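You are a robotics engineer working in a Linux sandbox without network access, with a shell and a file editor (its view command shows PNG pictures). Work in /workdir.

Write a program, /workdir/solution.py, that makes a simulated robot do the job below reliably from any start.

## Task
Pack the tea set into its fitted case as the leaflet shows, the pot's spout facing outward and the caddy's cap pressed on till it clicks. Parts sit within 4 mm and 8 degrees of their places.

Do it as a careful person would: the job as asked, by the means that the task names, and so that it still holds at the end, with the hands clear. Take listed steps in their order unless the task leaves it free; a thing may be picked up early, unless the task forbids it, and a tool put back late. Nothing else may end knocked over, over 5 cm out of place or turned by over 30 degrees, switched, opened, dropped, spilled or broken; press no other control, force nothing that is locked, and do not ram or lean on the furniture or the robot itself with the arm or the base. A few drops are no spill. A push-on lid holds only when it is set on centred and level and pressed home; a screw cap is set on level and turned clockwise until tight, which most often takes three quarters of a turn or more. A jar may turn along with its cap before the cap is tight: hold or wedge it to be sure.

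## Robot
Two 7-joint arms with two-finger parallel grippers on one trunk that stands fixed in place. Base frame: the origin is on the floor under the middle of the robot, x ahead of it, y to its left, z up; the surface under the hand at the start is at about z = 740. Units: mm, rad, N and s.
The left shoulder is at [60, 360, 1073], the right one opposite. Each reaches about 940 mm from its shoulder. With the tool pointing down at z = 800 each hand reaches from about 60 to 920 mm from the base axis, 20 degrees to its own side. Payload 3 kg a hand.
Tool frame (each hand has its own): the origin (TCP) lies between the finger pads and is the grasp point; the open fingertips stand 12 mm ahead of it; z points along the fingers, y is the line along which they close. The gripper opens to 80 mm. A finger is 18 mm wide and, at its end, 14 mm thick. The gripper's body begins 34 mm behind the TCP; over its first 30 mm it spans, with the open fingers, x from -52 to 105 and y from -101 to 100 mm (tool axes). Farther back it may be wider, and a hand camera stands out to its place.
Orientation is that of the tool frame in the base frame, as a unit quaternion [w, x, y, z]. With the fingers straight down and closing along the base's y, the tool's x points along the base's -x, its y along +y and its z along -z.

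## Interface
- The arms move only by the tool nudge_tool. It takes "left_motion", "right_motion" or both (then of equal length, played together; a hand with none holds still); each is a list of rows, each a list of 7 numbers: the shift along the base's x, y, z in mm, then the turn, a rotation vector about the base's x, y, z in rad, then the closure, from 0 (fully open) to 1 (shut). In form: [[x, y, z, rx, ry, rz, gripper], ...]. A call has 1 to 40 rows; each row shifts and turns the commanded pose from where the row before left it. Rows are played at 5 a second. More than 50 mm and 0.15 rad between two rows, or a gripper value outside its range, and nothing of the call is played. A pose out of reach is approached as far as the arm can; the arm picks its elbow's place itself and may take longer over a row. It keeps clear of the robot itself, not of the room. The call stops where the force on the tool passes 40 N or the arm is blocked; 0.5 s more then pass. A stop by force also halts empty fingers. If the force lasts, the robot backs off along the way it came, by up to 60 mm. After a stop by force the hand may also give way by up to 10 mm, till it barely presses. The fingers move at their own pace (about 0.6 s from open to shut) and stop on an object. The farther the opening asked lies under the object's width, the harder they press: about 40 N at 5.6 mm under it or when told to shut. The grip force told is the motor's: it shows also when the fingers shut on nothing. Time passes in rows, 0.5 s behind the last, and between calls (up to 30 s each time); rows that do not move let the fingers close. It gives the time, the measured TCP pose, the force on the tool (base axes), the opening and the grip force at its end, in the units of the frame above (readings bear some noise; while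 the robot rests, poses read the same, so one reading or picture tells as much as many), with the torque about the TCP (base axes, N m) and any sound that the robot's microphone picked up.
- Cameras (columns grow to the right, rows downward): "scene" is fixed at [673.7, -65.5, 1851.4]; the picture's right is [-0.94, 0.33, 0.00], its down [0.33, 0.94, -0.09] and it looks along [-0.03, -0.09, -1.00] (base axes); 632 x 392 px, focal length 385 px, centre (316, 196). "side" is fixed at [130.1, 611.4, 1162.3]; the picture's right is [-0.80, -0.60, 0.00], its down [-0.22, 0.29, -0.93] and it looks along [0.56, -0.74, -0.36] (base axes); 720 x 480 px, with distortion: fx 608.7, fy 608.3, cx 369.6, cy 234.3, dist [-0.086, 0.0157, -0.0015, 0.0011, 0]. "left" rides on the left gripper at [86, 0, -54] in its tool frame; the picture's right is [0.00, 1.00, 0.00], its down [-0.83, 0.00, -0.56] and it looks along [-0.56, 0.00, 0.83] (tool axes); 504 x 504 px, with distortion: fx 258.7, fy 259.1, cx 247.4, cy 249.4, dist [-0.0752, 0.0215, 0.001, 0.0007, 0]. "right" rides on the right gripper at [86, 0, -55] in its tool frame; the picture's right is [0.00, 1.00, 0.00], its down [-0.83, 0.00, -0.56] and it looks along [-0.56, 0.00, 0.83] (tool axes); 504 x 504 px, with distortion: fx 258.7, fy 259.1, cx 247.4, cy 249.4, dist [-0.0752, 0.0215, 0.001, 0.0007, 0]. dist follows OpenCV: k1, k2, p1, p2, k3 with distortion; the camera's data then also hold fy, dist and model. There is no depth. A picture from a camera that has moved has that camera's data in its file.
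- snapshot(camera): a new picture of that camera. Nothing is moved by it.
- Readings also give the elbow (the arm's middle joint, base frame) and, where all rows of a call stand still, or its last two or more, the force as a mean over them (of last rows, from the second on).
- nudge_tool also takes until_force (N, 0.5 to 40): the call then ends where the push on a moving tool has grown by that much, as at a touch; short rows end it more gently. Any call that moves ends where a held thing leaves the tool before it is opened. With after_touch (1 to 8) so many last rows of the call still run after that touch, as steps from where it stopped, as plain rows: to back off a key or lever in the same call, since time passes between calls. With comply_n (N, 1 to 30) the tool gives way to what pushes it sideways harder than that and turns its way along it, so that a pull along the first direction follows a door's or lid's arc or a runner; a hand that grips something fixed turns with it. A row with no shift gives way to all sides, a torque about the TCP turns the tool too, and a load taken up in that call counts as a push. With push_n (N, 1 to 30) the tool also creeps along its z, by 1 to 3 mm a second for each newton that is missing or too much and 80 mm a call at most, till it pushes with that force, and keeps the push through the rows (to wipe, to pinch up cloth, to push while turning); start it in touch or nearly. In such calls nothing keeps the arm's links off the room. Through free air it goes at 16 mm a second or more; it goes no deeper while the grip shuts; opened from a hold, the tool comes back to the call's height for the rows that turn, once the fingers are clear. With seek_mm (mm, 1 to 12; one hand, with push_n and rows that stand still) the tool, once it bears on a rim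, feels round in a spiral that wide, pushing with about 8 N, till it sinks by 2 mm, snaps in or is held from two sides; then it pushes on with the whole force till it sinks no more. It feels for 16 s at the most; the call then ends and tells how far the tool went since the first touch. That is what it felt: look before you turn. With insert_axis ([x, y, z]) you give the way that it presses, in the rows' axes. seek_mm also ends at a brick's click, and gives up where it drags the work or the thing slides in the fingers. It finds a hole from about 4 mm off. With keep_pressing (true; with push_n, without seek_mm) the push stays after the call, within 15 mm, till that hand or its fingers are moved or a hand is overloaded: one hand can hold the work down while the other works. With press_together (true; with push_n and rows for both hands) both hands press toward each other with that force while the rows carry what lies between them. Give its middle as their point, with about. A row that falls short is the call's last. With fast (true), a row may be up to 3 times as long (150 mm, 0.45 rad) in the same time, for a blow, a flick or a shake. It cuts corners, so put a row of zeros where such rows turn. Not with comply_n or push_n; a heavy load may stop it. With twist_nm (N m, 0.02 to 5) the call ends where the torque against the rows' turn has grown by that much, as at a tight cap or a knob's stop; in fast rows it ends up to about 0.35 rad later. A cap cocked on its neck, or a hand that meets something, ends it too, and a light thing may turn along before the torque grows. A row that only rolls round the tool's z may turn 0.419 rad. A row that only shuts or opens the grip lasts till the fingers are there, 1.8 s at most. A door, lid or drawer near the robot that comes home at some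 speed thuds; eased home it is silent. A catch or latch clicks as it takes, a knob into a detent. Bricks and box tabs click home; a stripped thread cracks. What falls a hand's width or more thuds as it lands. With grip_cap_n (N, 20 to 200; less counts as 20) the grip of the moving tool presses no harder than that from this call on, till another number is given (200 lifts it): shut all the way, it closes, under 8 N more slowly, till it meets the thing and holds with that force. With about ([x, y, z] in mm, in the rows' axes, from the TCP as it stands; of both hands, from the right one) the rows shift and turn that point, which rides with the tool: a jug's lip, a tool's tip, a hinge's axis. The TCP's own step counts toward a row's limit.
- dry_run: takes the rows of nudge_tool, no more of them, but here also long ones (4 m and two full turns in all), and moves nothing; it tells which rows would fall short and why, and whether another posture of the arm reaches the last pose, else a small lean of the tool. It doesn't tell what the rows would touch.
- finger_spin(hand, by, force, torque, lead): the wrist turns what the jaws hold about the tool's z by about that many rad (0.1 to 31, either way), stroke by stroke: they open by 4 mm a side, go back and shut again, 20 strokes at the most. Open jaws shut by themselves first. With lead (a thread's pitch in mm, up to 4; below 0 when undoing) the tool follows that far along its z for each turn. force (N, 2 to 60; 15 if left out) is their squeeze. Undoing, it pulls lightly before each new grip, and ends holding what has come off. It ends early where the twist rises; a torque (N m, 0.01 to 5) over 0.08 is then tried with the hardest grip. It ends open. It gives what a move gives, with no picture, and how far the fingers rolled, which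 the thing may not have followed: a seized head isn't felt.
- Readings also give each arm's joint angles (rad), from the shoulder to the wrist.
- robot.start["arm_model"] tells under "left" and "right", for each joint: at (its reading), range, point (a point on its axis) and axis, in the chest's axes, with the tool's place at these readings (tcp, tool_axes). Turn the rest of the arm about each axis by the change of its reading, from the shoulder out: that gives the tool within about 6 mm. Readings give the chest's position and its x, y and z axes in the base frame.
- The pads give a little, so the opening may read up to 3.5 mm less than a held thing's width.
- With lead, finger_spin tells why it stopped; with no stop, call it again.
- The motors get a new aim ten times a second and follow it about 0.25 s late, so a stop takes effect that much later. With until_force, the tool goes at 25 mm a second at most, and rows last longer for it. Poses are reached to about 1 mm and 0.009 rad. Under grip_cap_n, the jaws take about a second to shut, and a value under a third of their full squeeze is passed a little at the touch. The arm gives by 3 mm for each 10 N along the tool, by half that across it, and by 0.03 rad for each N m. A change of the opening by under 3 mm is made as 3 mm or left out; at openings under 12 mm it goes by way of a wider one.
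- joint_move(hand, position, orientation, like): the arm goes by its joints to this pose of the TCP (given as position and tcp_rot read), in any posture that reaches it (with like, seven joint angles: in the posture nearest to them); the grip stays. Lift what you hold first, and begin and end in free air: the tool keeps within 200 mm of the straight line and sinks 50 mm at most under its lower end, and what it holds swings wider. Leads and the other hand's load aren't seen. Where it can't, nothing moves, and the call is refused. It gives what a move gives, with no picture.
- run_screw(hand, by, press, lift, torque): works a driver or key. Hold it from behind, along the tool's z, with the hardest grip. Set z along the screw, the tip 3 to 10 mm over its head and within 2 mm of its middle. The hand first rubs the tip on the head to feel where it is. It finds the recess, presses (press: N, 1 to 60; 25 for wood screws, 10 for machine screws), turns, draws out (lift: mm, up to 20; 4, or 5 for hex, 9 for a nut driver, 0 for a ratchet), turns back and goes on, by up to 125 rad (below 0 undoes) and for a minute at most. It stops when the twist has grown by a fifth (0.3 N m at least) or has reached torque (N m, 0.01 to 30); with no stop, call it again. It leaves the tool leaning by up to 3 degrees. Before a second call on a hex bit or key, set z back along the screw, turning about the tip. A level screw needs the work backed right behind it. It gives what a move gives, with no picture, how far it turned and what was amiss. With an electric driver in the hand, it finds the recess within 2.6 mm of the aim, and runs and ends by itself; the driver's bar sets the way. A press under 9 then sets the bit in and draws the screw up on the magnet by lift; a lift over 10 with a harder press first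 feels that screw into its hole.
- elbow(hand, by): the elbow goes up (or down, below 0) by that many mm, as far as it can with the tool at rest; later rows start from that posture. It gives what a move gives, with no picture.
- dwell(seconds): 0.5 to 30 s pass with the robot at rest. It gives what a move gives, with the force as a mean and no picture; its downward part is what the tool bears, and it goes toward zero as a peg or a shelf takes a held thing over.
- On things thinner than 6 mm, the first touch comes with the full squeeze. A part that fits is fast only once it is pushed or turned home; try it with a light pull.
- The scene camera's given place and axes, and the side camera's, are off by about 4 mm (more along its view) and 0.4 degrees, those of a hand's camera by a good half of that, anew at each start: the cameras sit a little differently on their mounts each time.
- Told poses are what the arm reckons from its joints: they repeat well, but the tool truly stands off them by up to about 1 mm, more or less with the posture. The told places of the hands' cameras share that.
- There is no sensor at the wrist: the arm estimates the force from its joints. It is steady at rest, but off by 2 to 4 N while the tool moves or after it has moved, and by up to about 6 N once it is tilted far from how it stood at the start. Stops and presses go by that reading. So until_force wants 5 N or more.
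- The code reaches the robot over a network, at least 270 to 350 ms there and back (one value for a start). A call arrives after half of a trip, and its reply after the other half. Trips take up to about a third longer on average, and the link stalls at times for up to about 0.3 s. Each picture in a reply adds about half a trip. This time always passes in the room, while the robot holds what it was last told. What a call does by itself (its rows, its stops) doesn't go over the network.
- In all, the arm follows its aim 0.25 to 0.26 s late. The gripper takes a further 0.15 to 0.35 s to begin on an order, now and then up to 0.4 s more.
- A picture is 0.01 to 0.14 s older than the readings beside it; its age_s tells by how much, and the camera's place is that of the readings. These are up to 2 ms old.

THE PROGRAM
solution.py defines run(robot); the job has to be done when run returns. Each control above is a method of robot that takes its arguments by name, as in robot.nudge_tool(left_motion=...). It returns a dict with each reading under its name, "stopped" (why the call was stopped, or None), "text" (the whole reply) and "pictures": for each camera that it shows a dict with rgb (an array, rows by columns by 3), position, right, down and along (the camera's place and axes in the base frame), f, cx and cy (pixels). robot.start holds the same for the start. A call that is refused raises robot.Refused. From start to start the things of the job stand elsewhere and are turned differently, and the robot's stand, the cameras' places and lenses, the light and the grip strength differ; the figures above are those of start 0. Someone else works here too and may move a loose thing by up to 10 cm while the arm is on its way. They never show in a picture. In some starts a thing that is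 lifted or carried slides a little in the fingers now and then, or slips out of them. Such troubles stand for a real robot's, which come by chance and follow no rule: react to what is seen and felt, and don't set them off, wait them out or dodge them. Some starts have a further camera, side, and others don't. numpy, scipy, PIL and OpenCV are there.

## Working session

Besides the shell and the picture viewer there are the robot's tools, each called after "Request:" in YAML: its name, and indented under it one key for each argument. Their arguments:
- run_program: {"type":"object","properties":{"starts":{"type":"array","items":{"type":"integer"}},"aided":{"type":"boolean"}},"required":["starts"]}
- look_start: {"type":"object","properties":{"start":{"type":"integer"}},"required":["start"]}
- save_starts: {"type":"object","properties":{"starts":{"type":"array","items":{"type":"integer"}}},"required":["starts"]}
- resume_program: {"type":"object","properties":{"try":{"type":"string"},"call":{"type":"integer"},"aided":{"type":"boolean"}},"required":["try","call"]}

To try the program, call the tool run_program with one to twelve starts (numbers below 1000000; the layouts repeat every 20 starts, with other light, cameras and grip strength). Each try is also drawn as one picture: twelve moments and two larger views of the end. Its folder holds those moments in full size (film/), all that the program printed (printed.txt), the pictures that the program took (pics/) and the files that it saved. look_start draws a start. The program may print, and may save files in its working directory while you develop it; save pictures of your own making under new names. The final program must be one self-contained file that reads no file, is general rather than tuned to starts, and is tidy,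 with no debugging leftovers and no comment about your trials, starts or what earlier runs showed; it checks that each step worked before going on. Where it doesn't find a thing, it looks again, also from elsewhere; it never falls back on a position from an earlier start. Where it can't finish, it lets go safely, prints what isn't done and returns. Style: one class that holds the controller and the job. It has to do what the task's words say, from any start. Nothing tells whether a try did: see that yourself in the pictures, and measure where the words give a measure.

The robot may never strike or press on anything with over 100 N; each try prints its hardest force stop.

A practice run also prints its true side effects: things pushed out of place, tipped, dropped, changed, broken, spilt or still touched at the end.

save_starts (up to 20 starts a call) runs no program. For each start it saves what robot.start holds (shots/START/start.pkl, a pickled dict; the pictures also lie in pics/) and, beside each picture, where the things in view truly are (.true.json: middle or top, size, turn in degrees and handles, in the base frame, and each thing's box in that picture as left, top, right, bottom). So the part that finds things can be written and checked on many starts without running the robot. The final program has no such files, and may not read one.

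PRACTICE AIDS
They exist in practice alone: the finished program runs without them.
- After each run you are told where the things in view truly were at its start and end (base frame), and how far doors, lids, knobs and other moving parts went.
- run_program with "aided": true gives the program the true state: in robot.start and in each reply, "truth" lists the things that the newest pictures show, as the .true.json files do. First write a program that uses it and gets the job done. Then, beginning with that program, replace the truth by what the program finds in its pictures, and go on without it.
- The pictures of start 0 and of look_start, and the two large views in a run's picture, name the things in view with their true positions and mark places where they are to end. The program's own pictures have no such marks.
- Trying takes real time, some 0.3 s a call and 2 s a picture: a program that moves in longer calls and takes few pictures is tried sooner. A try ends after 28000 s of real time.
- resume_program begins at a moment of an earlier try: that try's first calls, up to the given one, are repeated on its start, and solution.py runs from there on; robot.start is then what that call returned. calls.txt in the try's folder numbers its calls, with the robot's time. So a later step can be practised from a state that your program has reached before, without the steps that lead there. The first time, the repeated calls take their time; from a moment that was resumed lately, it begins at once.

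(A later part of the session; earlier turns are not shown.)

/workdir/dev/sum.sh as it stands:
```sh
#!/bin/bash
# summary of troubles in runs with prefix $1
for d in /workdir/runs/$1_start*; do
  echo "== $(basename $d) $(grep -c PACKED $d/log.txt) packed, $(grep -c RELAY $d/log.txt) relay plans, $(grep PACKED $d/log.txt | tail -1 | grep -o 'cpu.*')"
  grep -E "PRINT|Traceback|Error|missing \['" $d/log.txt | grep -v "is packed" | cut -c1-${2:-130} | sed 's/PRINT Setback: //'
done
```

Request:
run_program:
  starts: [128,129,130,131,132,133,134,135,136,137,138,139]
  aided: true

```text
start 128: the program ran to its end; ended at 1236 s after 626 calls; force stops 0; side effects: none; picture: runs/041_start128/film.png
truly, at the start (base frame, mm): small clay pot middle [750.0, 253.0, 775.0], turned 69.0 degrees; steel infuser middle [734.0, 387.0, 768.0], turned 124.0 degrees; clay pot lid middle [628.0, 200.0, 761.0], turned -90.0 degrees; pale green serving jug middle [715.0, -205.0, 778.0], turned -90.0 degrees; bamboo sieve middle [635.0, -375.0, 760.0], turned -90.0 degrees; blue tea caddy middle [740.0, -391.0, 779.0], turned -69.0 degrees; pale green tasting cup middle [625.0, 290.0, 767.0], turned -90.0 degrees; pale green tasting cup middle [635.0, 375.0, 767.0], turned -90.0 degrees; pale green tasting cup middle [630.0, -205.0, 767.0], turned -90.0 degrees; pale green tasting cup middle [635.0, -290.0, 767.0], turned -90.0 degrees; square bamboo saucer middle [545.0, 205.0, 753.0], turned -96.0 degrees; square bamboo saucer middle [540.0, 290.0, 753.0], turned -92.0 degrees; square bamboo saucer middle [511.0, 391.0, 753.0], turned -104.0 degrees; square bamboo saucer middle [545.0, -205.0, 753.0], turned -84.0 degrees; bamboo tongs middle [561.0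, -451.0, 753.0], turned 94.0 degrees; bamboo pot brush middle [522.0, -330.0, 756.0], turned -90.0 degrees
truly, at the end (base frame, mm): small clay pot middle [675.0, 74.0, 785.0], turned -90.0 degrees; steel infuser middle [675.0, 75.0, 800.0], turned 126.0 degrees; clay pot lid middle [676.0, 75.0, 824.0], turned -91.0 degrees; pale green serving jug middle [675.0, -28.0, 788.0], turned -89.0 degrees; bamboo sieve middle [675.0, -28.0, 815.0], turned -88.0 degrees; blue tea caddy middle [674.0, -99.0, 789.0], turned -73.0 degrees; pale green tasting cup middle [605.0, 101.0, 777.0], turned -82.0 degrees; pale green tasting cup middle [605.0, 101.0, 787.0], turned -87.0 degrees; pale green tasting cup middle [605.0, 36.0, 777.0], turned -87.0 degrees; pale green tasting cup middle [604.0, 36.0, 787.0], turned -72.0 degrees; square bamboo saucer middle [604.0, -69.0, 779.0], turned 0.0 degrees; square bamboo saucer middle [603.0, -68.0, 787.0], turned -90.0 degrees; square bamboo saucer middle [604.0, -69.0, 763.0], turned -90.0 degrees; square bamboo saucer middle [603.0, -67.0, 771.0], turned 180.0 degrees; bamboo tongs middle [548.0, 67.0, 782.0], turned -91.0 degrees; bamboo pot brush middle [548.0, -70.0, 782.0], turned -90.0 degrees
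The tea set is packed.

start 129: the program ran to its end; ended at 1190 s after 633 calls; force stops 0; side effects: none; picture: runs/041_start129/film.png
truly, at the start (base frame, mm): small clay pot middle [769.0, 127.0, 775.0], turned 179.0 degrees; steel infuser middle [805.0, 219.0, 768.0], turned -18.0 degrees; clay pot lid middle [678.0, 50.0, 761.0], turned -90.0 degrees; pale green serving jug middle [765.0, -355.0, 778.0], turned -90.0 degrees; bamboo sieve middle [706.0, -529.0, 760.0], turned -91.0 degrees; blue tea caddy middle [790.0, -587.0, 775.0], turned -30.0 degrees; pale green tasting cup middle [675.0, 140.0, 767.0], turned -90.0 degrees; pale green tasting cup middle [731.0, 226.0, 767.0], turned -173.0 degrees; pale green tasting cup middle [680.0, -355.0, 767.0], turned -90.0 degrees; pale green tasting cup middle [685.0, -440.0, 767.0], turned -90.0 degrees; square bamboo saucer middle [595.0, 55.0, 753.0], turned -96.0 degrees; square bamboo saucer middle [590.0, 140.0, 753.0], turned -92.0 degrees; square bamboo saucer middle [573.0, 265.0, 753.0], turned -38.0 degrees; square bamboo saucer middle [595.0, -355.0, 753.0], turned -84.0 degrees; bamboo tongs middle [490.0, -560.0, 747.0], turned 148.0 degrees; bamboo pot brush middle [572.0, -480.0, 756.0], turned -90.0 degrees
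truly, at the end (base frame, mm): small clay pot middle [725.0, -75.0, 785.0], turned -91.0 degrees; steel infuser middle [725.0, -74.0, 800.0], turned -24.0 degrees; clay pot lid middle [724.0, -73.0, 824.0], turned -91.0 degrees; pale green serving jug middle [724.0, -178.0, 788.0], turned -88.0 degrees; bamboo sieve middle [724.0, -177.0, 815.0], turned -88.0 degrees; blue tea caddy middle [724.0, -250.0, 789.0], turned -19.0 degrees; pale green tasting cup middle [652.0, -48.0, 787.0], turned -99.0 degrees; pale green tasting cup middle [654.0, -115.0, 787.0], turned -174.0 degrees; pale green tasting cup middle [654.0, -114.0, 777.0], turned -88.0 degrees; pale green tasting cup middle [653.0, -48.0, 777.0], turned -97.0 degrees; square bamboo saucer middle [653.0, -219.0, 763.0], turned -180.0 degrees; square bamboo saucer middle [653.0, -218.0, 779.0], turned 180.0 degrees; square bamboo saucer middle [653.0, -219.0, 787.0], turned -90.0 degrees; square bamboo saucer middle [653.0, -218.0, 771.0], turned 180.0 degrees; bamboo tongs middle [597.0, -82.0, 782.0], turned -90.0 degrees; bamboo pot brush middle [597.0, -221.0, 782.0], turned -91.0 degrees
The tea set is packed.

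start 130: the program ran to its end; ended at 1267 s after 642 calls; force stops 0; side effects: none; picture: runs/041_start130/film.png
truly, at the start (base frame, mm): small clay pot middle [660.0, 295.0, 775.0], turned -82.0 degrees; steel infuser middle [746.0, 442.0, 759.0], turned 88.0 degrees; clay pot lid middle [578.0, 250.0, 761.0], turned -90.0 degrees; pale green serving jug middle [665.0, -155.0, 778.0], turned -90.0 degrees; bamboo sieve middle [599.0, -358.0, 760.0], turned -166.0 degrees; blue tea caddy middle [670.0, -325.0, 779.0], turned -90.0 degrees; pale green tasting cup middle [575.0, 340.0, 767.0], turned -90.0 degrees; pale green tasting cup middle [576.0, 450.0, 767.0], turned 152.0 degrees; pale green tasting cup middle [580.0, -155.0, 767.0], turned -90.0 degrees; pale green tasting cup middle [603.0, -234.0, 767.0], turned -2.0 degrees; square bamboo saucer middle [495.0, 255.0, 753.0], turned -96.0 degrees; square bamboo saucer middle [490.0, 340.0, 753.0], turned -92.0 degrees; square bamboo saucer middle [428.0, 434.0, 749.0], turned 71.0 degrees; square bamboo saucer middle [495.0, -155.0, 753.0], turned -84.0 degrees; bamboo tongs middle [515.0, -281.0, 756.0], turned -90.0 degrees; bamboo pot brush middle [472.0, -280.0, 756.0], turned -90.0 degrees
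truly, at the end (base frame, mm): small clay pot middle [625.0, 125.0, 785.0], turned -90.0 degrees; steel infuser middle [625.0, 125.0, 800.0], turned 13.0 degrees; clay pot lid middle [625.0, 125.0, 824.0], turned -89.0 degrees; pale green serving jug middle [625.0, 22.0, 788.0], turned -90.0 degrees; bamboo sieve middle [625.0, 22.0, 815.0], turned -158.0 degrees; blue tea caddy middle [625.0, -51.0, 789.0], turned -97.0 degrees; pale green tasting cup middle [554.0, 151.0, 777.0], turned -97.0 degrees; pale green tasting cup middle [554.0, 152.0, 787.0], turned 144.0 degrees; pale green tasting cup middle [555.0, 86.0, 787.0], turned -81.0 degrees; pale green tasting cup middle [555.0, 87.0, 777.0], turned 1.0 degrees; square bamboo saucer middle [554.0, -18.0, 779.0], turned 0.0 degrees; square bamboo saucer middle [554.0, -18.0, 763.0], turned -90.0 degrees; square bamboo saucer middle [553.0, -18.0, 787.0], turned 90.0 degrees; square bamboo saucer middle [553.0, -18.0, 771.0], turned 180.0 degrees; bamboo tongs middle [497.0, 118.0, 782.0], turned -91.0 degrees; bamboo pot brush middle [497.0, -20.0, 782.0], turned -90.0 degrees
The tea set is packed.

start 131: the program ran to its end; ended at 1245 s after 659 calls; force stops 0; side effects: none; picture: runs/041_start131/film.png
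truly, at the start (base frame, mm): small clay pot middle [685.0, 184.0, 775.0], turned 75.0 degrees; steel infuser middle [699.0, 303.0, 768.0], turned 175.0 degrees; clay pot lid middle [578.0, 150.0, 761.0], turned -90.0 degrees; pale green serving jug middle [679.0, -243.0, 778.0], turned -77.0 degrees; bamboo sieve middle [585.0, -425.0, 760.0], turned -90.0 degrees; blue tea caddy middle [670.0, -425.0, 779.0], turned -90.0 degrees; pale green tasting cup middle [575.0, 240.0, 767.0], turned -90.0 degrees; pale green tasting cup middle [613.0, 342.0, 767.0], turned -5.0 degrees; pale green tasting cup middle [580.0, -255.0, 767.0], turned -90.0 degrees; pale green tasting cup middle [585.0, -340.0, 767.0], turned -90.0 degrees; square bamboo saucer middle [495.0, 155.0, 753.0], turned -96.0 degrees; square bamboo saucer middle [490.0, 240.0, 753.0], turned -92.0 degrees; square bamboo saucer middle [521.0, 324.0, 753.0], turned 127.0 degrees; square bamboo saucer middle [495.0, -255.0, 753.0], turned -84.0 degrees; bamboo tongs middle [515.0, -381.0, 756.0], turned -90.0 degrees; bamboo pot brush middle [472.0, -380.0, 756.0], turned -90.0 degrees
truly, at the end (base frame, mm): small clay pot middle [624.0, 25.0, 785.0], turned -90.0 degrees; steel infuser middle [625.0, 24.0, 800.0], turned 179.0 degrees; clay pot lid middle [625.0, 25.0, 824.0], turned -91.0 degrees; pale green serving jug middle [624.0, -78.0, 788.0], turned -88.0 degrees; bamboo sieve middle [624.0, -77.0, 815.0], turned -70.0 degrees; blue tea caddy middle [626.0, -150.0, 789.0], turned -87.0 degrees; pale green tasting cup middle [555.0, 52.0, 777.0], turned -91.0 degrees; pale green tasting cup middle [554.0, -15.0, 787.0], turned -13.0 degrees; pale green tasting cup middle [554.0, -14.0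, 777.0], turned -84.0 degrees; pale green tasting cup middle [554.0, 52.0, 787.0], turned -85.0 degrees; square bamboo saucer middle [554.0, -118.0, 763.0], turned 180.0 degrees; square bamboo saucer middle [554.0, -118.0, 779.0], turned -90.0 degrees; square bamboo saucer middle [553.0, -118.0, 771.0], turned -180.0 degrees; square bamboo saucer middle [554.0, -118.0, 787.0], turned 180.0 degrees; bamboo tongs middle [496.0, 18.0, 782.0], turned -88.0 degrees; bamboo pot brush middle [498.0, -121.0, 782.0], turned -89.0 degrees
The tea set is packed.

start 132: the program ran to its end; ended at 1183 s after 612 calls; force stops 0; side effects: none; picture: runs/041_start132/film.png
truly, at the start (base frame, mm): small clay pot middle [728.0, 126.0, 775.0], turned 69.0 degrees; steel infuser middle [739.0, 230.0, 768.0], turned 50.0 degrees; clay pot lid middle [628.0, 100.0, 761.0], turned -90.0 degrees; pale green serving jug middle [715.0, -305.0, 778.0], turned -90.0 degrees; bamboo sieve middle [660.0, -501.0, 760.0], turned 16.0 degrees; blue tea caddy middle [740.0, -450.0, 779.0], turned 176.0 degrees; pale green tasting cup middle [625.0, 190.0, 767.0], turned -90.0 degrees; pale green tasting cup middle [635.0, 275.0, 767.0], turned -90.0 degrees; pale green tasting cup middle [630.0, -305.0, 767.0], turned -90.0 degrees; pale green tasting cup middle [594.0, -408.0, 767.0], turned 157.0 degrees; square bamboo saucer middle [545.0, 105.0, 753.0], turned -96.0 degrees; square bamboo saucer middle [540.0, 190.0, 753.0], turned -92.0 degrees; square bamboo saucer middle [506.0, 312.0, 753.0], turned 152.0 degrees; square bamboo saucer middle [545.0, -305.0, 753.0], turned -84.0 degrees; bamboo tongs middle [401.0, -482.0, 747.0], turned 116.0 degrees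; bamboo pot brush middle [522.0, -430.0, 756.0], turned -90.0 degrees
truly, at the end (base frame, mm): small clay pot middle [676.0, -25.0, 785.0], turned -90.0 degrees; steel infuser middle [676.0, -25.0, 800.0], turned 52.0 degrees; clay pot lid middle [677.0, -25.0, 824.0], turned -91.0 degrees; pale green serving jug middle [675.0, -128.0, 788.0], turned -90.0 degrees; bamboo sieve middle [675.0, -127.0, 815.0], turned 23.0 degrees; blue tea caddy middle [676.0, -200.0, 789.0], turned 180.0 degrees; pale green tasting cup middle [605.0, 2.0, 777.0], turned -96.0 degrees; pale green tasting cup middle [605.0, 2.0, 787.0], turned -98.0 degrees; pale green tasting cup middle [604.0, -63.0, 777.0], turned -93.0 degrees; pale green tasting cup middle [603.0, -64.0, 787.0], turned 156.0 degrees; square bamboo saucer middle [605.0, -168.0, 779.0], turned 179.0 degrees; square bamboo saucer middle [604.0, -168.0, 763.0], turned 180.0 degrees; square bamboo saucer middle [603.0, -168.0, 771.0], turned 180.0 degrees; square bamboo saucer middle [603.0, -168.0, 787.0], turned 180.0 degrees; bamboo tongs middle [547.0, -32.0, 782.0], turned -91.0 degrees; bamboo pot brush middle [547.0, -169.0, 782.0], turned -90.0 degrees
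The tea set is packed.

start 133: the program ran to its end; ended at 1368 s after 701 calls; force stops 0; side effects: none; picture: runs/041_start133/film.png
truly, at the start (base frame, mm): small clay pot middle [660.0, 145.0, 775.0], turned -82.0 degrees; steel infuser middle [744.0, 241.0, 759.0], turned 54.0 degrees; clay pot lid middle [578.0, 100.0, 761.0], turned -90.0 degrees; pale green serving jug middle [678.0, -288.0, 778.0], turned -6.0 degrees; bamboo sieve middle [600.0, -495.0, 760.0], turned -161.0 degrees; blue tea caddy middle [709.0, -483.0, 779.0], turned 96.0 degrees; pale green tasting cup middle [575.0, 190.0, 767.0], turned -90.0 degrees; pale green tasting cup middle [604.0, 299.0, 767.0], turned -108.0 degrees; pale green tasting cup middle [580.0, -305.0, 767.0], turned -90.0 degrees; pale green tasting cup middle [585.0, -390.0, 767.0], turned -90.0 degrees; square bamboo saucer middle [495.0, 105.0, 753.0], turned -96.0 degrees; square bamboo saucer middle [490.0, 190.0, 753.0], turned -92.0 degrees; square bamboo saucer middle [508.0, 299.0, 753.0], turned 57.0 degrees; square bamboo saucer middle [495.0, -305.0, 753.0], turned -84.0 degrees; bamboo tongs middle [370.0, -471.0, 747.0], turned -131.0 degrees; bamboo pot brush middle [472.0, -430.0, 756.0], turned -90.0 degrees
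truly, at the end (base frame, mm): small clay pot middle [625.0, -25.0, 785.0], turned -90.0 degrees; steel infuser middle [624.0, -24.0, 800.0], turned 55.0 degrees; clay pot lid middle [624.0, -24.0, 824.0], turned -89.0 degrees; pale green serving jug middle [625.0, -127.0, 788.0], turned -92.0 degrees; bamboo sieve middle [624.0, -128.0, 815.0], turned -172.0 degrees; blue tea caddy middle [624.0, -200.0, 789.0], turned 95.0 degrees; pale green tasting cup middle [555.0, 2.0, 787.0], turned -96.0 degrees; pale green tasting cup middle [555.0, 2.0, 777.0], turned -115.0 degrees; pale green tasting cup middle [554.0, -65.0, 777.0], turned -86.0 degrees; pale green tasting cup middle [554.0, -65.0, 787.0], turned -78.0 degrees; square bamboo saucer middle [554.0, -169.0, 787.0], turned -180.0 degrees; square bamboo saucer middle [553.0, -168.0, 771.0], turned 180.0 degrees; square bamboo saucer middle [553.0, -168.0, 779.0], turned 90.0 degrees; square bamboo saucer middle [554.0, -169.0, 763.0], turned -180.0 degrees; bamboo tongs middle [497.0, -32.0, 782.0], turned -90.0 degrees; bamboo pot brush middle [497.0, -169.0, 782.0], turned -89.0 degrees
The tea set is packed.

start 134: the program ran to its end; ended at 1148 s after 613 calls; force stops 0; side effects: none; picture: runs/041_start134/film.png
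truly, at the start (base frame, mm): small clay pot middle [660.0, 145.0, 775.0], turned -82.0 degrees; steel infuser middle [655.0, 242.0, 768.0], turned 122.0 degrees; clay pot lid middle [578.0, 100.0, 761.0], turned -90.0 degrees; pale green serving jug middle [665.0, -305.0, 778.0], turned -90.0 degrees; bamboo sieve middle [592.0, -511.0, 760.0], turned -9.0 degrees; blue tea caddy middle [670.0, -475.0, 779.0], turned -90.0 degrees; pale green tasting cup middle [575.0, 190.0, 767.0], turned -90.0 degrees; pale green tasting cup middle [546.0, 355.0, 759.0], turned 1.0 degrees; pale green tasting cup middle [580.0, -305.0, 767.0], turned -90.0 degrees; pale green tasting cup middle [585.0, -390.0, 767.0], turned -90.0 degrees; square bamboo saucer middle [495.0, 105.0, 753.0], turned -96.0 degrees; square bamboo saucer middle [490.0, 190.0, 753.0], turned -92.0 degrees; square bamboo saucer middle [347.0, 266.0, 744.0], turned 1.0 degrees; square bamboo saucer middle [495.0, -305.0, 753.0], turned -84.0 degrees; bamboo tongs middle [515.0, -431.0, 756.0], turned -90.0 degrees; bamboo pot brush middle [472.0, -430.0, 756.0], turned -90.0 degrees
truly, at the end (base frame, mm): small clay pot middle [625.0, -26.0, 785.0], turned -90.0 degrees; steel infuser middle [626.0, -25.0, 800.0], turned 121.0 degrees; clay pot lid middle [626.0, -25.0, 824.0], turned -87.0 degrees; pale green serving jug middle [625.0, -128.0, 788.0], turned -88.0 degrees; bamboo sieve middle [624.0, -129.0, 815.0], turned -17.0 degrees; blue tea caddy middle [626.0, -201.0, 789.0], turned -87.0 degrees; pale green tasting cup middle [554.0, 2.0, 777.0], turned -91.0 degrees; pale green tasting cup middle [554.0, -65.0, 787.0], turned -159.0 degrees; pale green tasting cup middle [553.0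, 2.0, 787.0], turned -84.0 degrees; pale green tasting cup middle [554.0, -64.0, 777.0], turned -91.0 degrees; square bamboo saucer middle [554.0, -168.0, 763.0], turned 180.0 degrees; square bamboo saucer middle [554.0, -169.0, 779.0], turned 180.0 degrees; square bamboo saucer middle [553.0, -167.0, 787.0], turned -90.0 degrees; square bamboo saucer middle [553.0, -168.0, 771.0], turned 180.0 degrees; bamboo tongs middle [498.0, -32.0, 782.0], turned -91.0 degrees; bamboo pot brush middle [498.0, -169.0, 782.0], turned -90.0 degrees
The tea set is packed.

start 135: the program ran to its end; ended at 1132 s after 616 calls; force stops 0; side effects: none; picture: runs/041_start135/film.png
truly, at the start (base frame, mm): small clay pot middle [760.0, 195.0, 775.0], turned -82.0 degrees; steel infuser middle [755.0, 363.0, 768.0], turned 33.0 degrees; clay pot lid middle [678.0, 150.0, 761.0], turned -90.0 degrees; pale green serving jug middle [765.0, -255.0, 778.0], turned -90.0 degrees; bamboo sieve middle [693.0, -467.0, 760.0], turned 6.0 degrees; blue tea caddy middle [779.0, -460.0, 779.0], turned -57.0 degrees; pale green tasting cup middle [675.0, 240.0, 767.0], turned -90.0 degrees; pale green tasting cup middle [749.0, 291.0, 767.0], turned -6.0 degrees; pale green tasting cup middle [680.0, -255.0, 767.0], turned -90.0 degrees; pale green tasting cup middle [627.0, -354.0, 767.0], turned 72.0 degrees; square bamboo saucer middle [595.0, 155.0, 753.0], turned -96.0 degrees; square bamboo saucer middle [590.0, 240.0, 753.0], turned -92.0 degrees; square bamboo saucer middle [595.0, 325.0, 753.0], turned -88.0 degrees; square bamboo saucer middle [595.0, -255.0, 753.0], turned -84.0 degrees; bamboo tongs middle [546.0, -468.0, 756.0], turned -3.0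 degrees; bamboo pot brush middle [572.0, -380.0, 756.0], turned -90.0 degrees
truly, at the end (base frame, mm): small clay pot middle [724.0, 24.0, 785.0], turned -91.0 degrees; steel infuser middle [725.0, 25.0, 800.0], turned 19.0 degrees; clay pot lid middle [725.0, 24.0, 824.0], turned -85.0 degrees; pale green serving jug middle [724.0, -78.0, 788.0], turned -89.0 degrees; bamboo sieve middle [724.0, -77.0, 815.0], turned 10.0 degrees; blue tea caddy middle [724.0, -151.0, 789.0], turned -58.0 degrees; pale green tasting cup middle [654.0, 52.0, 777.0], turned -85.0 degrees; pale green tasting cup middle [653.0, 52.0, 787.0], turned 0.0 degrees; pale green tasting cup middle [653.0, -14.0, 777.0], turned -93.0 degrees; pale green tasting cup middle [653.0, -15.0, 787.0], turned 80.0 degrees; square bamboo saucer middle [654.0, -118.0, 771.0], turned 179.0 degrees; square bamboo saucer middle [653.0, -118.0, 787.0], turned -90.0 degrees; square bamboo saucer middle [653.0, -118.0, 779.0], turned -90.0 degrees; square bamboo saucer middle [653.0, -118.0, 763.0], turned 180.0 degrees; bamboo tongs middle [597.0, 18.0, 782.0], turned -90.0 degrees; bamboo pot brush middle [596.0, -120.0, 782.0], turned -91.0 degrees
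The tea set is packed.

start 136: the program ran to its end; ended at 1225 s after 659 calls; force stops 0; side effects: none; picture: runs/041_start136/film.png
truly, at the start (base frame, mm): small clay pot middle [743.0, 283.0, 775.0], turned -42.0 degrees; steel infuser middle [720.0, 375.0, 768.0], turned -90.0 degrees; clay pot lid middle [628.0, 200.0, 761.0], turned -90.0 degrees; pale green serving jug middle [715.0, -205.0, 778.0], turned -90.0 degrees; bamboo sieve middle [628.0, -388.0, 760.0], turned 135.0 degrees; blue tea caddy middle [715.0, -359.0, 779.0], turned 124.0 degrees; pale green tasting cup middle [625.0, 290.0, 767.0], turned -90.0 degrees; pale green tasting cup middle [646.0, 410.0, 767.0], turned -59.0 degrees; pale green tasting cup middle [630.0, -205.0, 767.0], turned -90.0 degrees; pale green tasting cup middle [635.0, -290.0, 767.0], turned -90.0 degrees; square bamboo saucer middle [545.0, 205.0, 753.0], turned -96.0 degrees; square bamboo saucer middle [540.0, 290.0, 753.0], turned -92.0 degrees; square bamboo saucer middle [538.0, 409.0, 753.0], turned 121.0 degrees; square bamboo saucer middle [545.0, -205.0, 753.0], turned -84.0 degrees; bamboo tongs middle [565.0, -331.0, 756.0], turned -90.0 degrees; bamboo pot brush middle [522.0, -330.0, 756.0], turned -90.0 degrees
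truly, at the end (base frame, mm): small clay pot middle [675.0, 75.0, 785.0], turned -90.0 degrees; steel infuser middle [674.0, 76.0, 800.0], turned -87.0 degrees; clay pot lid middle [675.0, 76.0, 824.0], turned -89.0 degrees; pale green serving jug middle [675.0, -27.0, 788.0], turned -90.0 degrees; bamboo sieve middle [675.0, -28.0, 815.0], turned 145.0 degrees; blue tea caddy middle [675.0, -101.0, 789.0], turned 131.0 degrees; pale green tasting cup middle [604.0, 35.0, 777.0], turned -97.0 degrees; pale green tasting cup middle [604.0, 102.0, 777.0], turned -60.0 degrees; pale green tasting cup middle [603.0, 102.0, 787.0], turned -90.0 degrees; pale green tasting cup middle [604.0, 36.0, 787.0], turned -82.0 degrees; square bamboo saucer middle [603.0, -68.0, 787.0], turned 0.0 degrees; square bamboo saucer middle [603.0, -69.0, 771.0], turned -90.0 degrees; square bamboo saucer middle [603.0, -69.0, 779.0], turned -180.0 degrees; square bamboo saucer middle [603.0, -68.0, 763.0], turned -180.0 degrees; bamboo tongs middle [547.0, 69.0, 782.0], turned -90.0 degrees; bamboo pot brush middle [548.0, -70.0, 782.0], turned -90.0 degrees
The tea set is packed.

start 137: the program ran to its end; ended at 1264 s after 661 calls; force stops 0; side effects: none; picture: runs/041_start137/film.png
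truly, at the start (base frame, mm): small clay pot middle [687.0, 235.0, 775.0], turned -7.0 degrees; steel infuser middle [677.0, 320.0, 768.0], turned 124.0 degrees; clay pot lid middle [578.0, 200.0, 761.0], turned -90.0 degrees; pale green serving jug middle [680.0, -223.0, 778.0], turned 10.0 degrees; bamboo sieve middle [585.0, -375.0, 760.0], turned -90.0 degrees; blue tea caddy middle [695.0, -410.0, 779.0], turned 66.0 degrees; pale green tasting cup middle [575.0, 290.0, 767.0], turned -90.0 degrees; pale green tasting cup middle [595.0, 364.0, 767.0], turned 178.0 degrees; pale green tasting cup middle [580.0, -205.0, 767.0], turned -90.0 degrees; pale green tasting cup middle [571.0, -286.0, 767.0], turned -103.0 degrees; square bamboo saucer middle [495.0, 205.0, 753.0], turned -96.0 degrees; square bamboo saucer middle [490.0, 290.0, 753.0], turned -92.0 degrees; square bamboo saucer middle [426.0, 391.0, 749.0], turned 22.0 degrees; square bamboo saucer middle [495.0, -205.0, 753.0], turned -84.0 degrees; bamboo tongs middle [515.0, -331.0, 756.0], turned -90.0 degrees; bamboo pot brush middle [472.0, -330.0, 756.0], turned -90.0 degrees
truly, at the end (base frame, mm): small clay pot middle [624.0, 74.0, 785.0], turned -91.0 degrees; steel infuser middle [624.0, 74.0, 800.0], turned 127.0 degrees; clay pot lid middle [624.0, 74.0, 824.0], turned -91.0 degrees; pale green serving jug middle [625.0, -28.0, 788.0], turned -89.0 degrees; bamboo sieve middle [626.0, -29.0, 815.0], turned -101.0 degrees; blue tea caddy middle [625.0, -100.0, 789.0], turned 68.0 degrees; pale green tasting cup middle [554.0, 102.0, 777.0], turned -87.0 degrees; pale green tasting cup middle [554.0, 102.0, 787.0], turned 167.0 degrees; pale green tasting cup middle [554.0, 36.0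, 777.0], turned -90.0 degrees; pale green tasting cup middle [553.0, 36.0, 787.0], turned -87.0 degrees; square bamboo saucer middle [553.0, -68.0, 779.0], turned 0.0 degrees; square bamboo saucer middle [553.0, -68.0, 787.0], turned 180.0 degrees; square bamboo saucer middle [553.0, -68.0, 771.0], turned 1.0 degrees; square bamboo saucer middle [554.0, -68.0, 763.0], turned -180.0 degrees; bamboo tongs middle [497.0, 68.0, 782.0], turned -90.0 degrees; bamboo pot brush middle [497.0, -69.0, 782.0], turned -90.0 degrees
The tea set is packed.

start 138: the program ran to its end; ended at 1407 s after 734 calls; force stops 0; side effects: none; picture: runs/041_start138/film.png
truly, at the start (base frame, mm): small clay pot middle [764.0, 259.0, 775.0], turned -92.0 degrees; steel infuser middle [762.0, 405.0, 759.0], turned -178.0 degrees; clay pot lid middle [678.0, 150.0, 761.0], turned -90.0 degrees; pale green serving jug middle [765.0, -255.0, 778.0], turned -90.0 degrees; bamboo sieve middle [677.0, -447.0, 760.0], turned 2.0 degrees; blue tea caddy middle [782.0, -395.0, 779.0], turned -87.0 degrees; pale green tasting cup middle [675.0, 240.0, 767.0], turned -90.0 degrees; pale green tasting cup middle [693.0, 341.0, 767.0], turned 175.0 degrees; pale green tasting cup middle [680.0, -255.0, 767.0], turned -90.0 degrees; pale green tasting cup middle [697.0, -335.0, 767.0], turned 72.0 degrees; square bamboo saucer middle [595.0, 155.0, 753.0], turned -96.0 degrees; square bamboo saucer middle [590.0, 240.0, 753.0], turned -92.0 degrees; square bamboo saucer middle [429.0, 338.0, 744.0], turned 156.0 degrees; square bamboo saucer middle [595.0, -255.0, 753.0], turned -84.0 degrees; bamboo tongs middle [615.0, -381.0, 756.0], turned -90.0 degrees; bamboo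 pot brush middle [572.0, -380.0, 756.0], turned -90.0 degrees
truly, at the end (base frame, mm): small clay pot middle [725.0, 25.0, 785.0], turned -90.0 degrees; steel infuser middle [725.0, 25.0, 800.0], turned 170.0 degrees; clay pot lid middle [725.0, 25.0, 824.0], turned -95.0 degrees; pale green serving jug middle [725.0, -78.0, 788.0], turned -90.0 degrees; bamboo sieve middle [725.0, -78.0, 815.0], turned 11.0 degrees; blue tea caddy middle [726.0, -150.0, 789.0], turned -79.0 degrees; pale green tasting cup middle [655.0, 52.0, 777.0], turned -88.0 degrees; pale green tasting cup middle [655.0, 51.0, 787.0], turned 174.0 degrees; pale green tasting cup middle [653.0, -13.0, 777.0], turned -89.0 degrees; pale green tasting cup middle [653.0, -13.0, 787.0], turned 77.0 degrees; square bamboo saucer middle [654.0, -118.0, 771.0], turned 180.0 degrees; square bamboo saucer middle [654.0, -118.0, 787.0], turned -90.0 degrees; square bamboo saucer middle [654.0, -118.0, 779.0], turned -180.0 degrees; square bamboo saucer middle [654.0, -118.0, 763.0], turned -180.0 degrees; bamboo tongs middle [597.0, 18.0, 782.0], turned -90.0 degrees; bamboo pot brush middle [598.0, -120.0, 782.0], turned -89.0 degrees
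The tea set is packed.

start 139: the program ran to its end; ended at 1256 s after 681 calls; force stops 0; side effects: none; picture: runs/041_start139/film.png
truly, at the start (base frame, mm): small clay pot middle [730.0, 173.0, 775.0], turned 173.0 degrees; steel infuser middle [701.0, 316.0, 768.0], turned -5.0 degrees; clay pot lid middle [628.0, 100.0, 761.0], turned -90.0 degrees; pale green serving jug middle [724.0, -317.0, 778.0], turned -52.0 degrees; bamboo sieve middle [749.0, -486.0, 760.0], turned -97.0 degrees; blue tea caddy middle [509.0, -423.0, 779.0], turned -109.0 degrees; pale green tasting cup middle [625.0, 190.0, 767.0], turned -90.0 degrees; pale green tasting cup middle [615.0, 279.0, 767.0], turned 20.0 degrees; pale green tasting cup middle [630.0, -305.0, 767.0], turned -90.0 degrees; pale green tasting cup middle [635.0, -390.0, 767.0], turned -90.0 degrees; square bamboo saucer middle [545.0, 105.0, 753.0], turned -96.0 degrees; square bamboo saucer middle [540.0, 190.0, 753.0], turned -92.0 degrees; square bamboo saucer middle [479.0, 270.0, 749.0], turned 21.0 degrees; square bamboo saucer middle [545.0, -305.0, 753.0], turned -84.0 degrees; bamboo tongs middle [565.0, -431.0, 756.0], turned -90.0 degrees; bamboo pot brush middle [606.0, -531.0, 747.0], turned -1.0 degrees
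truly, at the end (base frame, mm): small clay pot middle [675.0, -25.0, 785.0], turned -90.0 degrees; steel infuser middle [675.0, -24.0, 800.0], turned 0.0 degrees; clay pot lid middle [675.0, -24.0, 824.0], turned -87.0 degrees; pale green serving jug middle [675.0, -127.0, 788.0], turned -91.0 degrees; bamboo sieve middle [676.0, -126.0, 815.0], turned -76.0 degrees; blue tea caddy middle [676.0, -199.0, 789.0], turned -120.0 degrees; pale green tasting cup middle [604.0, 2.0, 777.0], turned -82.0 degrees; pale green tasting cup middle [604.0, 2.0, 787.0], turned 21.0 degrees; pale green tasting cup middle [603.0, -65.0, 777.0], turned -85.0 degrees; pale green tasting cup middle [603.0, -65.0, 787.0], turned -76.0 degrees; square bamboo saucer middle [604.0, -168.0, 771.0], turned 180.0 degrees; square bamboo saucer middle [604.0, -167.0, 763.0], turned -90.0 degrees; square bamboo saucer middle [603.0, -169.0, 779.0], turned 0.0 degrees; square bamboo saucer middle [605.0, -168.0, 787.0], turned 180.0 degrees; bamboo tongs middle [548.0, -32.0, 782.0], turned -91.0 degrees; bamboo pot brush middle [547.0, -170.0, 782.0], turned -90.0 degrees
The tea set is packed.
```

```bash
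cd /workdir && dev/sum.sh 041 && grep -h LIP runs/041_*/log.txt | cut -c1-110
```

```text
== 041_start128 17 packed, 2 relay plans, cpu 109
1045.9 the tongs is not where it was.
== 041_start129 17 packed, 1 relay plans, cpu 76
 248.5 the saucer is not where it was.
== 041_start130 17 packed, 2 relay plans, cpu 103
== 041_start131 17 packed, 2 relay plans, cpu 98
1145.2 the brush does not sit right.
== 041_start132 17 packed, 2 relay plans, cpu 95
 191.0 the jug is not where it was.
== 041_start133 18 packed, 3 relay plans, cpu 113
1251.9 PRINT The sieve no longer sits right.
1263.2 the sieve does not sit right.
== 041_start134 17 packed, 0 relay plans, cpu 75
 459.9 the cap is not where it was.
== 041_start135 17 packed, 2 relay plans, cpu 95
== 041_start136 17 packed, 0 relay plans, cpu 82
1090.5 the brush has slid too far to be put in.
== 041_start137 17 packed, 2 relay plans, cpu 118
 640.5 the cup is not where it was.
1023.2 the saucer slipped out of the fingers.
== 041_start138 17 packed, 2 relay plans, cpu 134
  97.0 found cup0.68 cup0.72 cup0.71 cup0.73 jug0.76 lid0.84 pot0.72 cap0.84 cad0.82 sau0.79 sau0.76 sau0.79 sau0.77 sie0.77 bru0.
 409.8 found cup0.68 cup0.72 cup0.71 cup0.73 lid0.84 cap0.84 sau0.79 sau0.76 sau0.79 sau0.77 bru0.80 ton0.75 missing ['infuser']
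 814.6 the cup slipped out of the fingers.
== 041_start139 17 packed, 4 relay plans, cpu 93
 760.5 the saucer is not where it was.
 920.0 the saucer could not be reached round.
 559.1   LIP #83 1.2 yaw -88.9 | truth d[ 0.3  0.1 -0.2] t0 y-89.0
1230.2   LIP #167 0.8 yaw -89.3 | truth d[ 0.1 -0.1 -0.2] t0 y-89.0
 579.0   LIP #87 1.5 yaw -88.5 | truth d[ 0.5 -0.5 -0. ] t0 y-88.0
1184.9   LIP #166 1.2 yaw -88.7 | truth d[ 0.6  1.6 -0.1] t0 y-88.0
 653.3   LIP #91 -2.2 yaw -92.2 | truth d[ 0.6 -0.4  0.2] t0 y-90.0
1261.8   LIP #167 -0.4 yaw -90.4 | truth d[ 0.8 -0.2  0.3] t0 y-90.0
 546.1   LIP #82 1.1 yaw -88.9 | truth d[0.5 0.7 0.3] t0 y-88.0
1239.9   LIP #178 1.0 yaw -89.0 | truth d[0.6 0.6 0.3] t0 y-88.0
 577.0   LIP #88 -1.2 yaw -91.4 | truth d[0.5 0.4 0.2] t0 y-90.0
1177.8   LIP #164 0.0 yaw -90.1 | truth d[-0.   1.1  0.2] t0 y-90.0
 673.1   LIP #96 -0.9 yaw -90.8 | truth d[-1.5 -0.9  0.2] t0 y-93.0
1362.8   LIP #188 -1.9 yaw -91.8 | truth d[-1.  -1.5  0.1] t0 y-92.0
 559.4   LIP #87 3.8 yaw -85.9 | truth d[-1.4  1.6  0.1] t0 y-86.0
1142.7   LIP #162 1.8 yaw -87.9 | truth d[-2.2  0.1 -0.2] t0 y-88.0
 525.6   LIP #81 0.6 yaw -89.5 | truth d[0.6 0.3 0.2] t0 y-89.0
1126.1   LIP #161 0.4 yaw -89.7 | truth d[0.8 0.5 0.1] t0 y-89.0
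 551.7   LIP #87 -0.8 yaw -90.8 | truth d[-0.8 -1.  -0.2] t0 y-90.0
1219.6   LIP #178 0.4 yaw -89.6 | truth d[-0.6 -0.7  0. ] t0 y-90.0
 558.3   LIP #88 -2.8 yaw -92.5 | truth d[ 1.7 -0.5  0.1] t0 y-89.0
1258.7   LIP #179 -1.9 yaw -91.7 | truth d[ 1.1 -0.7 -0.6] t0 y-89.0
 777.1   LIP #115 -0.1 yaw -90.2 | truth d[ 0.4 -0.6  0.5] t0 y-90.0
1401.3   LIP #195 0.4 yaw -89.7 | truth d[ 0.1 -0.7  0.3] t0 y-90.0
 529.0   LIP #83 -3.0 yaw -93.0 | truth d[ 0.7  0.1 -0. ] t0 y-91.0
1250.5   LIP #179 -3.2 yaw -93.3 | truth d[ 0.9  0.2 -0.1] t0 y-91.0
```

```bash
cd /workdir && grep -v "^ *[0-9.]* *\(case\|gap\|inplace\|dry\|load\)" runs/041_start138/log.txt | awk '$1>340 && $1<600' | cut -c1-230; echo; grep -v "^ *[0-9.]* *\(case\|gap\|inplace\|dry\|load\)" runs/041_start139/log.txt | awk '$1>740 && $1<1080' | cut -c1-230
```

```text
 349.5   release [-0.1 -0.1  1.  -0.1  0.1 -0. ] [-1.3, -1.0, -0.3] call 181
 356.9 PACKED 4 sieve [ 51.8 -28.3  17.5] t0.3 y-165 | truth d[ 0.3 -0.5  1.2] t0 y11.0 cpu 49
 356.9 -- attempt at call 186 [-12 -36  -1 152  -1  64 -13] [ 22  41   1  83  -1  56 -22]
 409.8 found cup0.68 cup0.72 cup0.71 cup0.73 lid0.84 cap0.84 sau0.79 sau0.76 sau0.79 sau0.77 bru0.80 ton0.75 missing ['infuser']
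 489.7 found cup0.68 cup0.72 cup0.71 cup0.73 lid0.84 cap0.84 sau0.79 sau0.76 sau0.79 sau0.77 bru0.80 ton0.75 inf0.53 missing []
 489.7 refound [('infuser', '[762.6 386.3 757. ] t82.0 y-176', 0.53, '| truth d[-0.5  0.2  0.7] t82 y-178.0')] []
 509.4 plan 4 infuser left RELAY [642.8 436.  740.7] c20.6 lean 27 55 tilt 82 0 w41 open 57 head -87 -90 call 276
 522.7   study #88 True [762.7 385.6 756.6] t82.0 y-176 s0.77 e0.81 | truth d[-0.3 -0.5  0.3] t82 y-178.0
 522.7 plan 4 infuser left RELAY [642.8 436.  740.7] c20.6 lean 27 55 tilt 82 0 w41 open 57 head -87 -90 call 283
 538.6   study #89 True [762.7 385.9 756.9] t82.0 y-176 s0.78 e0.83 | truth d[-0.4 -0.2  0.6] t82 y-178.0
 544.9   study #90 True [763.  386.  756.9] t82.0 y-176 s0.76 e0.82 | truth d[-0.1 -0.1  0.6] t82 y-178.0
 557.1   armroom 124 sink 188 [-13.5  23.   22.3 113.2 -66.2  76.  -45.8]
 557.1   armroom 124 sink 188 [-13.5  23.   22.3 113.2 -66.2  76.  -45.8]
 571.8   release [-81.8 411.  -40.7   0.   -0.2   0.1] [-0.1, -2.1, 2.6] call 298
 577.4 -- attempt at call 301 [-12  41  20 108 -75  73 -33] [ -9 -36  -4 152  -2  65 -11]
 577.4 plan 4 infuser left direct c4.2 lean 0 0 tilt 0 0 w41 open 57 head -57 -60 call 302
 588.2   study #92 True [643.6 434.5 740.4] t0.0 y-178 s0.76 e0.80 | truth d[-0.4  0.5  0.5] t0 y169.0
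 588.2 plan 4 infuser left direct c4.1 lean 0 0 tilt 0 0 w41 open 57 head -58 -60 call 306
 596.4   study #93 True [643.6 434.6 740.6] t0.0 y180 s0.76 e0.85 | truth d[-0.4  0.6  0.7] t0 y169.0

 746.9 PACKED 11 cup [-20.5  35.2 -17.7] t1.4 y0 | truth d[0.5 0.2 0.3] t0 y-76.0 cpu 70
 746.9 -- attempt at call 395 [ 39 -53 -45 149 -35  76  18] [ 53  28 -26 111  16  44 -42]
 746.9 plan 11 saucer right direct c9.5 lean 0 0 tilt 0 0 w50 open 66 head 84 0 call 396
 753.2   study #108 True [545.1 105.  749.3] t0.0 y-6 s0.81 e0.84 | truth d[0.1 0.  0.3] t0 y-96.0
 753.2 plan 11 saucer right direct c9.5 lean 0 0 tilt 0 0 w50 open 66 head 84 0 call 400
 760.5   study #109 False [545.1 105.  749.3] t0.0 y-6 s0.01 e0.02 | truth d[  5.1 -85.    0.3] t0 y-92.0
 760.5 PRINT Setback: the saucer is not where it was.
 760.5 -- attempt at call 403 [ 39 -53 -45 149 -35  76  18] [ 57  45 -15  97  17  41 -50]
 780.5   near [545.1 105.  753.3] #113 []
 780.5 refound [('saucer', '[631.3 151.8 749.4] t0.0 y-7', 0.79, '| truth d[-0.7 -0.2  0.4] t0 y-98.0')] []
 786.3 plan 11 saucer right direct c10.5 lean 0 0 tilt 0 0 w50 open 66 head -2 0 call 418
 795.2   study #114 True [540.1 189.8 749.4] t0.0 y-2 s0.71 e0.88 | truth d[ 0.1 -0.2  0.4] t0 y-92.0
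 795.2 plan 11 saucer right direct c10.5 lean 0 0 tilt 0 0 w50 open 66 head -2 0 call 422
 802.4   study #115 True [540.2 189.7 749.5] t0.0 y-2 s0.81 e0.90 | truth d[ 0.2 -0.3  0.6] t0 y-92.0
 807.9   study #116 True [540.5 189.7 749. ] t0.0 y-2 s0.86 e0.91 | truth d[ 0.5 -0.3  0.1] t0 y-92.0
 830.9   release [ 0.2  0.3  5.4 -0.2  0.  -0.2] [0.3, 1.3, 1.7] call 440
 837.9 PACKED 12 saucer [-19.4 -67.5 -27.8] t1.8 y-0 | truth d[ 0.2 -1.   0.2] t0 y-90.0 cpu 73
 837.9 -- attempt at call 445 [ 40 -53 -45 149 -35  76  18] [ 34  24 -15 121  10  36  12]
 837.9 plan 12 saucer right direct c6.4 lean 0 0 tilt 0 0 w50 open 66 head 83 0 call 446
 843.5   study #121 True [632.  152.6 749.4] t0.0 y-8 s0.76 e0.87 | truth d[-0.   0.6  0.4] t0 y-98.0
 843.5 plan 12 saucer right direct c6.4 lean 0 0 tilt 0 0 w50 open 66 head 82 0 call 449
 850.5   study #122 True [632.3 152.6 749.3] t0.0 y-8 s0.73 e0.91 | truth d[0.3 0.6 0.3] t0 y-98.0
 856.0   study #123 True [632.2 152.6 749.3] t0.0 y-8 s0.81 e0.88 | truth d[0.2 0.6 0.3] t0 y-98.0
 877.2   release [-0.2 -0.1  0.6 -0.3 -0.2 -0.2] [-0.9, -0.4, 2.8] call 465
 884.3 PACKED 13 saucer [-19.7 -68.2 -19.6] t0.2 y-91 | truth d[-0.  -0.7  0.4] t0 y180.0 cpu 74
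 884.3 -- attempt at call 470 [ 40 -53 -45 149 -35  76  18] [ 36  24 -16 122  11  36  13]
 889.1 plan 13 saucer left direct c7.8 lean 12 0 tilt 12 0 w50 open 66 head 20 0 call 472
 901.3   study #128 True [479.8 269.7 746.1] t9.9 y21 s0.87 e0.90 | truth d[ 0.1 -0.3  1.1] t11 y21.0
 901.3 plan 13 saucer left RELAY [412.7 205.1 745.4] c17.9 lean 0 0 tilt 10 10 w64 open 80 head -14 -45 call 486
 915.1   study #129 True [479.9 269.8 745.8] t10.2 y21 s0.87 e0.91 | truth d[ 0.2 -0.2  0.8] t11 y21.0
 917.0    stop 491 left stopped in row 11 (left hand): the force on the tool changed by as much as was asked; the commanded pose now lies on the row's line, as far along as the tool got [479.9, 270.4, 761.5] [-1.8, -1.1, 0.9] gap 
 920.0 PRINT Setback: the saucer could not be reached round.
 920.0 -- attempt at call 491 [ 137  -35 -136  142  -66   25   45] [ 18 -41 -28 151 -19  68   4]
 934.0   near [479.2 269.8 749.8] #133 []
 934.0 refound [('saucer', '[479.7 269.6 745.8] t10.6 y21', 0.74, '| truth d[ 0.  -0.4  0.8] t11 y21.0')] []
 940.2 plan 13 saucer right direct c9.1 lean 11 0 tilt 11 0 w50 open 66 head 200 180 call 510
 955.7   study #135 True [480.1 270.3 745.9] t10.9 y21 s0.78 e0.87 | truth d[0.3 0.3 0.9] t11 y21.0
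 955.7 plan 13 saucer right direct c8.3 lean 11 0 tilt 11 0 w50 open 66 head 20 -0 call 518
 968.8   study #136 True [480.  270.1 745.6] t10.3 y21 s0.53 e0.86 | truth d[0.2 0.1 0.6] t11 y21.0
 974.0   study #137 True [480.5 270.2 745.2] t10.5 y21 s0.54 e0.87 | truth d[0.8 0.2 0.2] t11 y21.0
 996.4   release [-0.4 -0.5  1.  -0.1  0.5 -0.2] [0.0, 0.9, 2.6] call 536
1003.3 PACKED 14 saucer [-20.2 -68.6 -11.7] t0.3 y-0 | truth d[0.4 0.1 0.3] t0 y0.0 cpu 80
1003.3 -- attempt at call 541 [ 49 -60 -50 148 -42  83  24] [ 55  28 -36 120  25  41   3]
1003.3 plan 14 saucer right RELAY [ 445.4 -295.9  783.9] c39.4 lean 27 84 tilt 180 69 w52 open 68 head 81 135 call 542
1017.5   study #143 True [ 545.2 -305.5  750.3] t0.0 y6 s0.80 e0.83 | truth d[ 0.2 -0.5  1.4] t0 y-84.0
1017.5 plan 14 saucer right direct c5.0 lean 0 0 tilt 0 0 w50 open 66 head 96 0 call 548
1026.0   study #144 True [ 545.5 -305.3  749.5] t0.0 y6 s0.78 e0.82 | truth d[ 0.5 -0.3  0.6] t0 y-84.0
1031.5   study #145 True [ 545.7 -305.   749.1] t0.0 y6 s0.86 e0.90 | truth d[0.7 0.  0.1] t0 y-84.0
1048.7   release [0.7 0.  1.3 0.  0.4 0.1] [0.5, 0.4, 2.0] call 563
1055.7 PACKED 15 saucer [-19.  -67.9  -3.5] t0.2 y-90 | truth d[-0.6 -0.3  0.5] t0 y180.0 cpu 85
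1055.7 -- attempt at call 568 [ 49 -60 -50 148 -42  83  24] [ 60  28 -42 120  29  42   0]
1055.7 plan 15 tongs right direct c6.2 lean 0 0 tilt 0 0 w14 open 30 head 90 90 call 569
1065.8   study #150 True [ 565.5 -430.1  749.2] t0.0 y-90 s0.79 e0.81 | truth d[ 0.5 -0.1  0.7] t0 y-90.0
1065.8 plan 15 tongs right direct c6.2 lean 0 0 tilt 0 0 w14 open 30 head 90 90 call 576
1073.8   study #151 True [ 565.5 -429.8  749.2] t0.0 y-90 s0.54 e0.79 | truth d[0.5 0.2 0.7] t0 y-90.0
1079.1   study #152 True [ 565.6 -430.6  749.7] t0.0 y-90 s0.51 e0.86 | truth d[ 0.6 -0.6  1.2] t0 y-90.0
```

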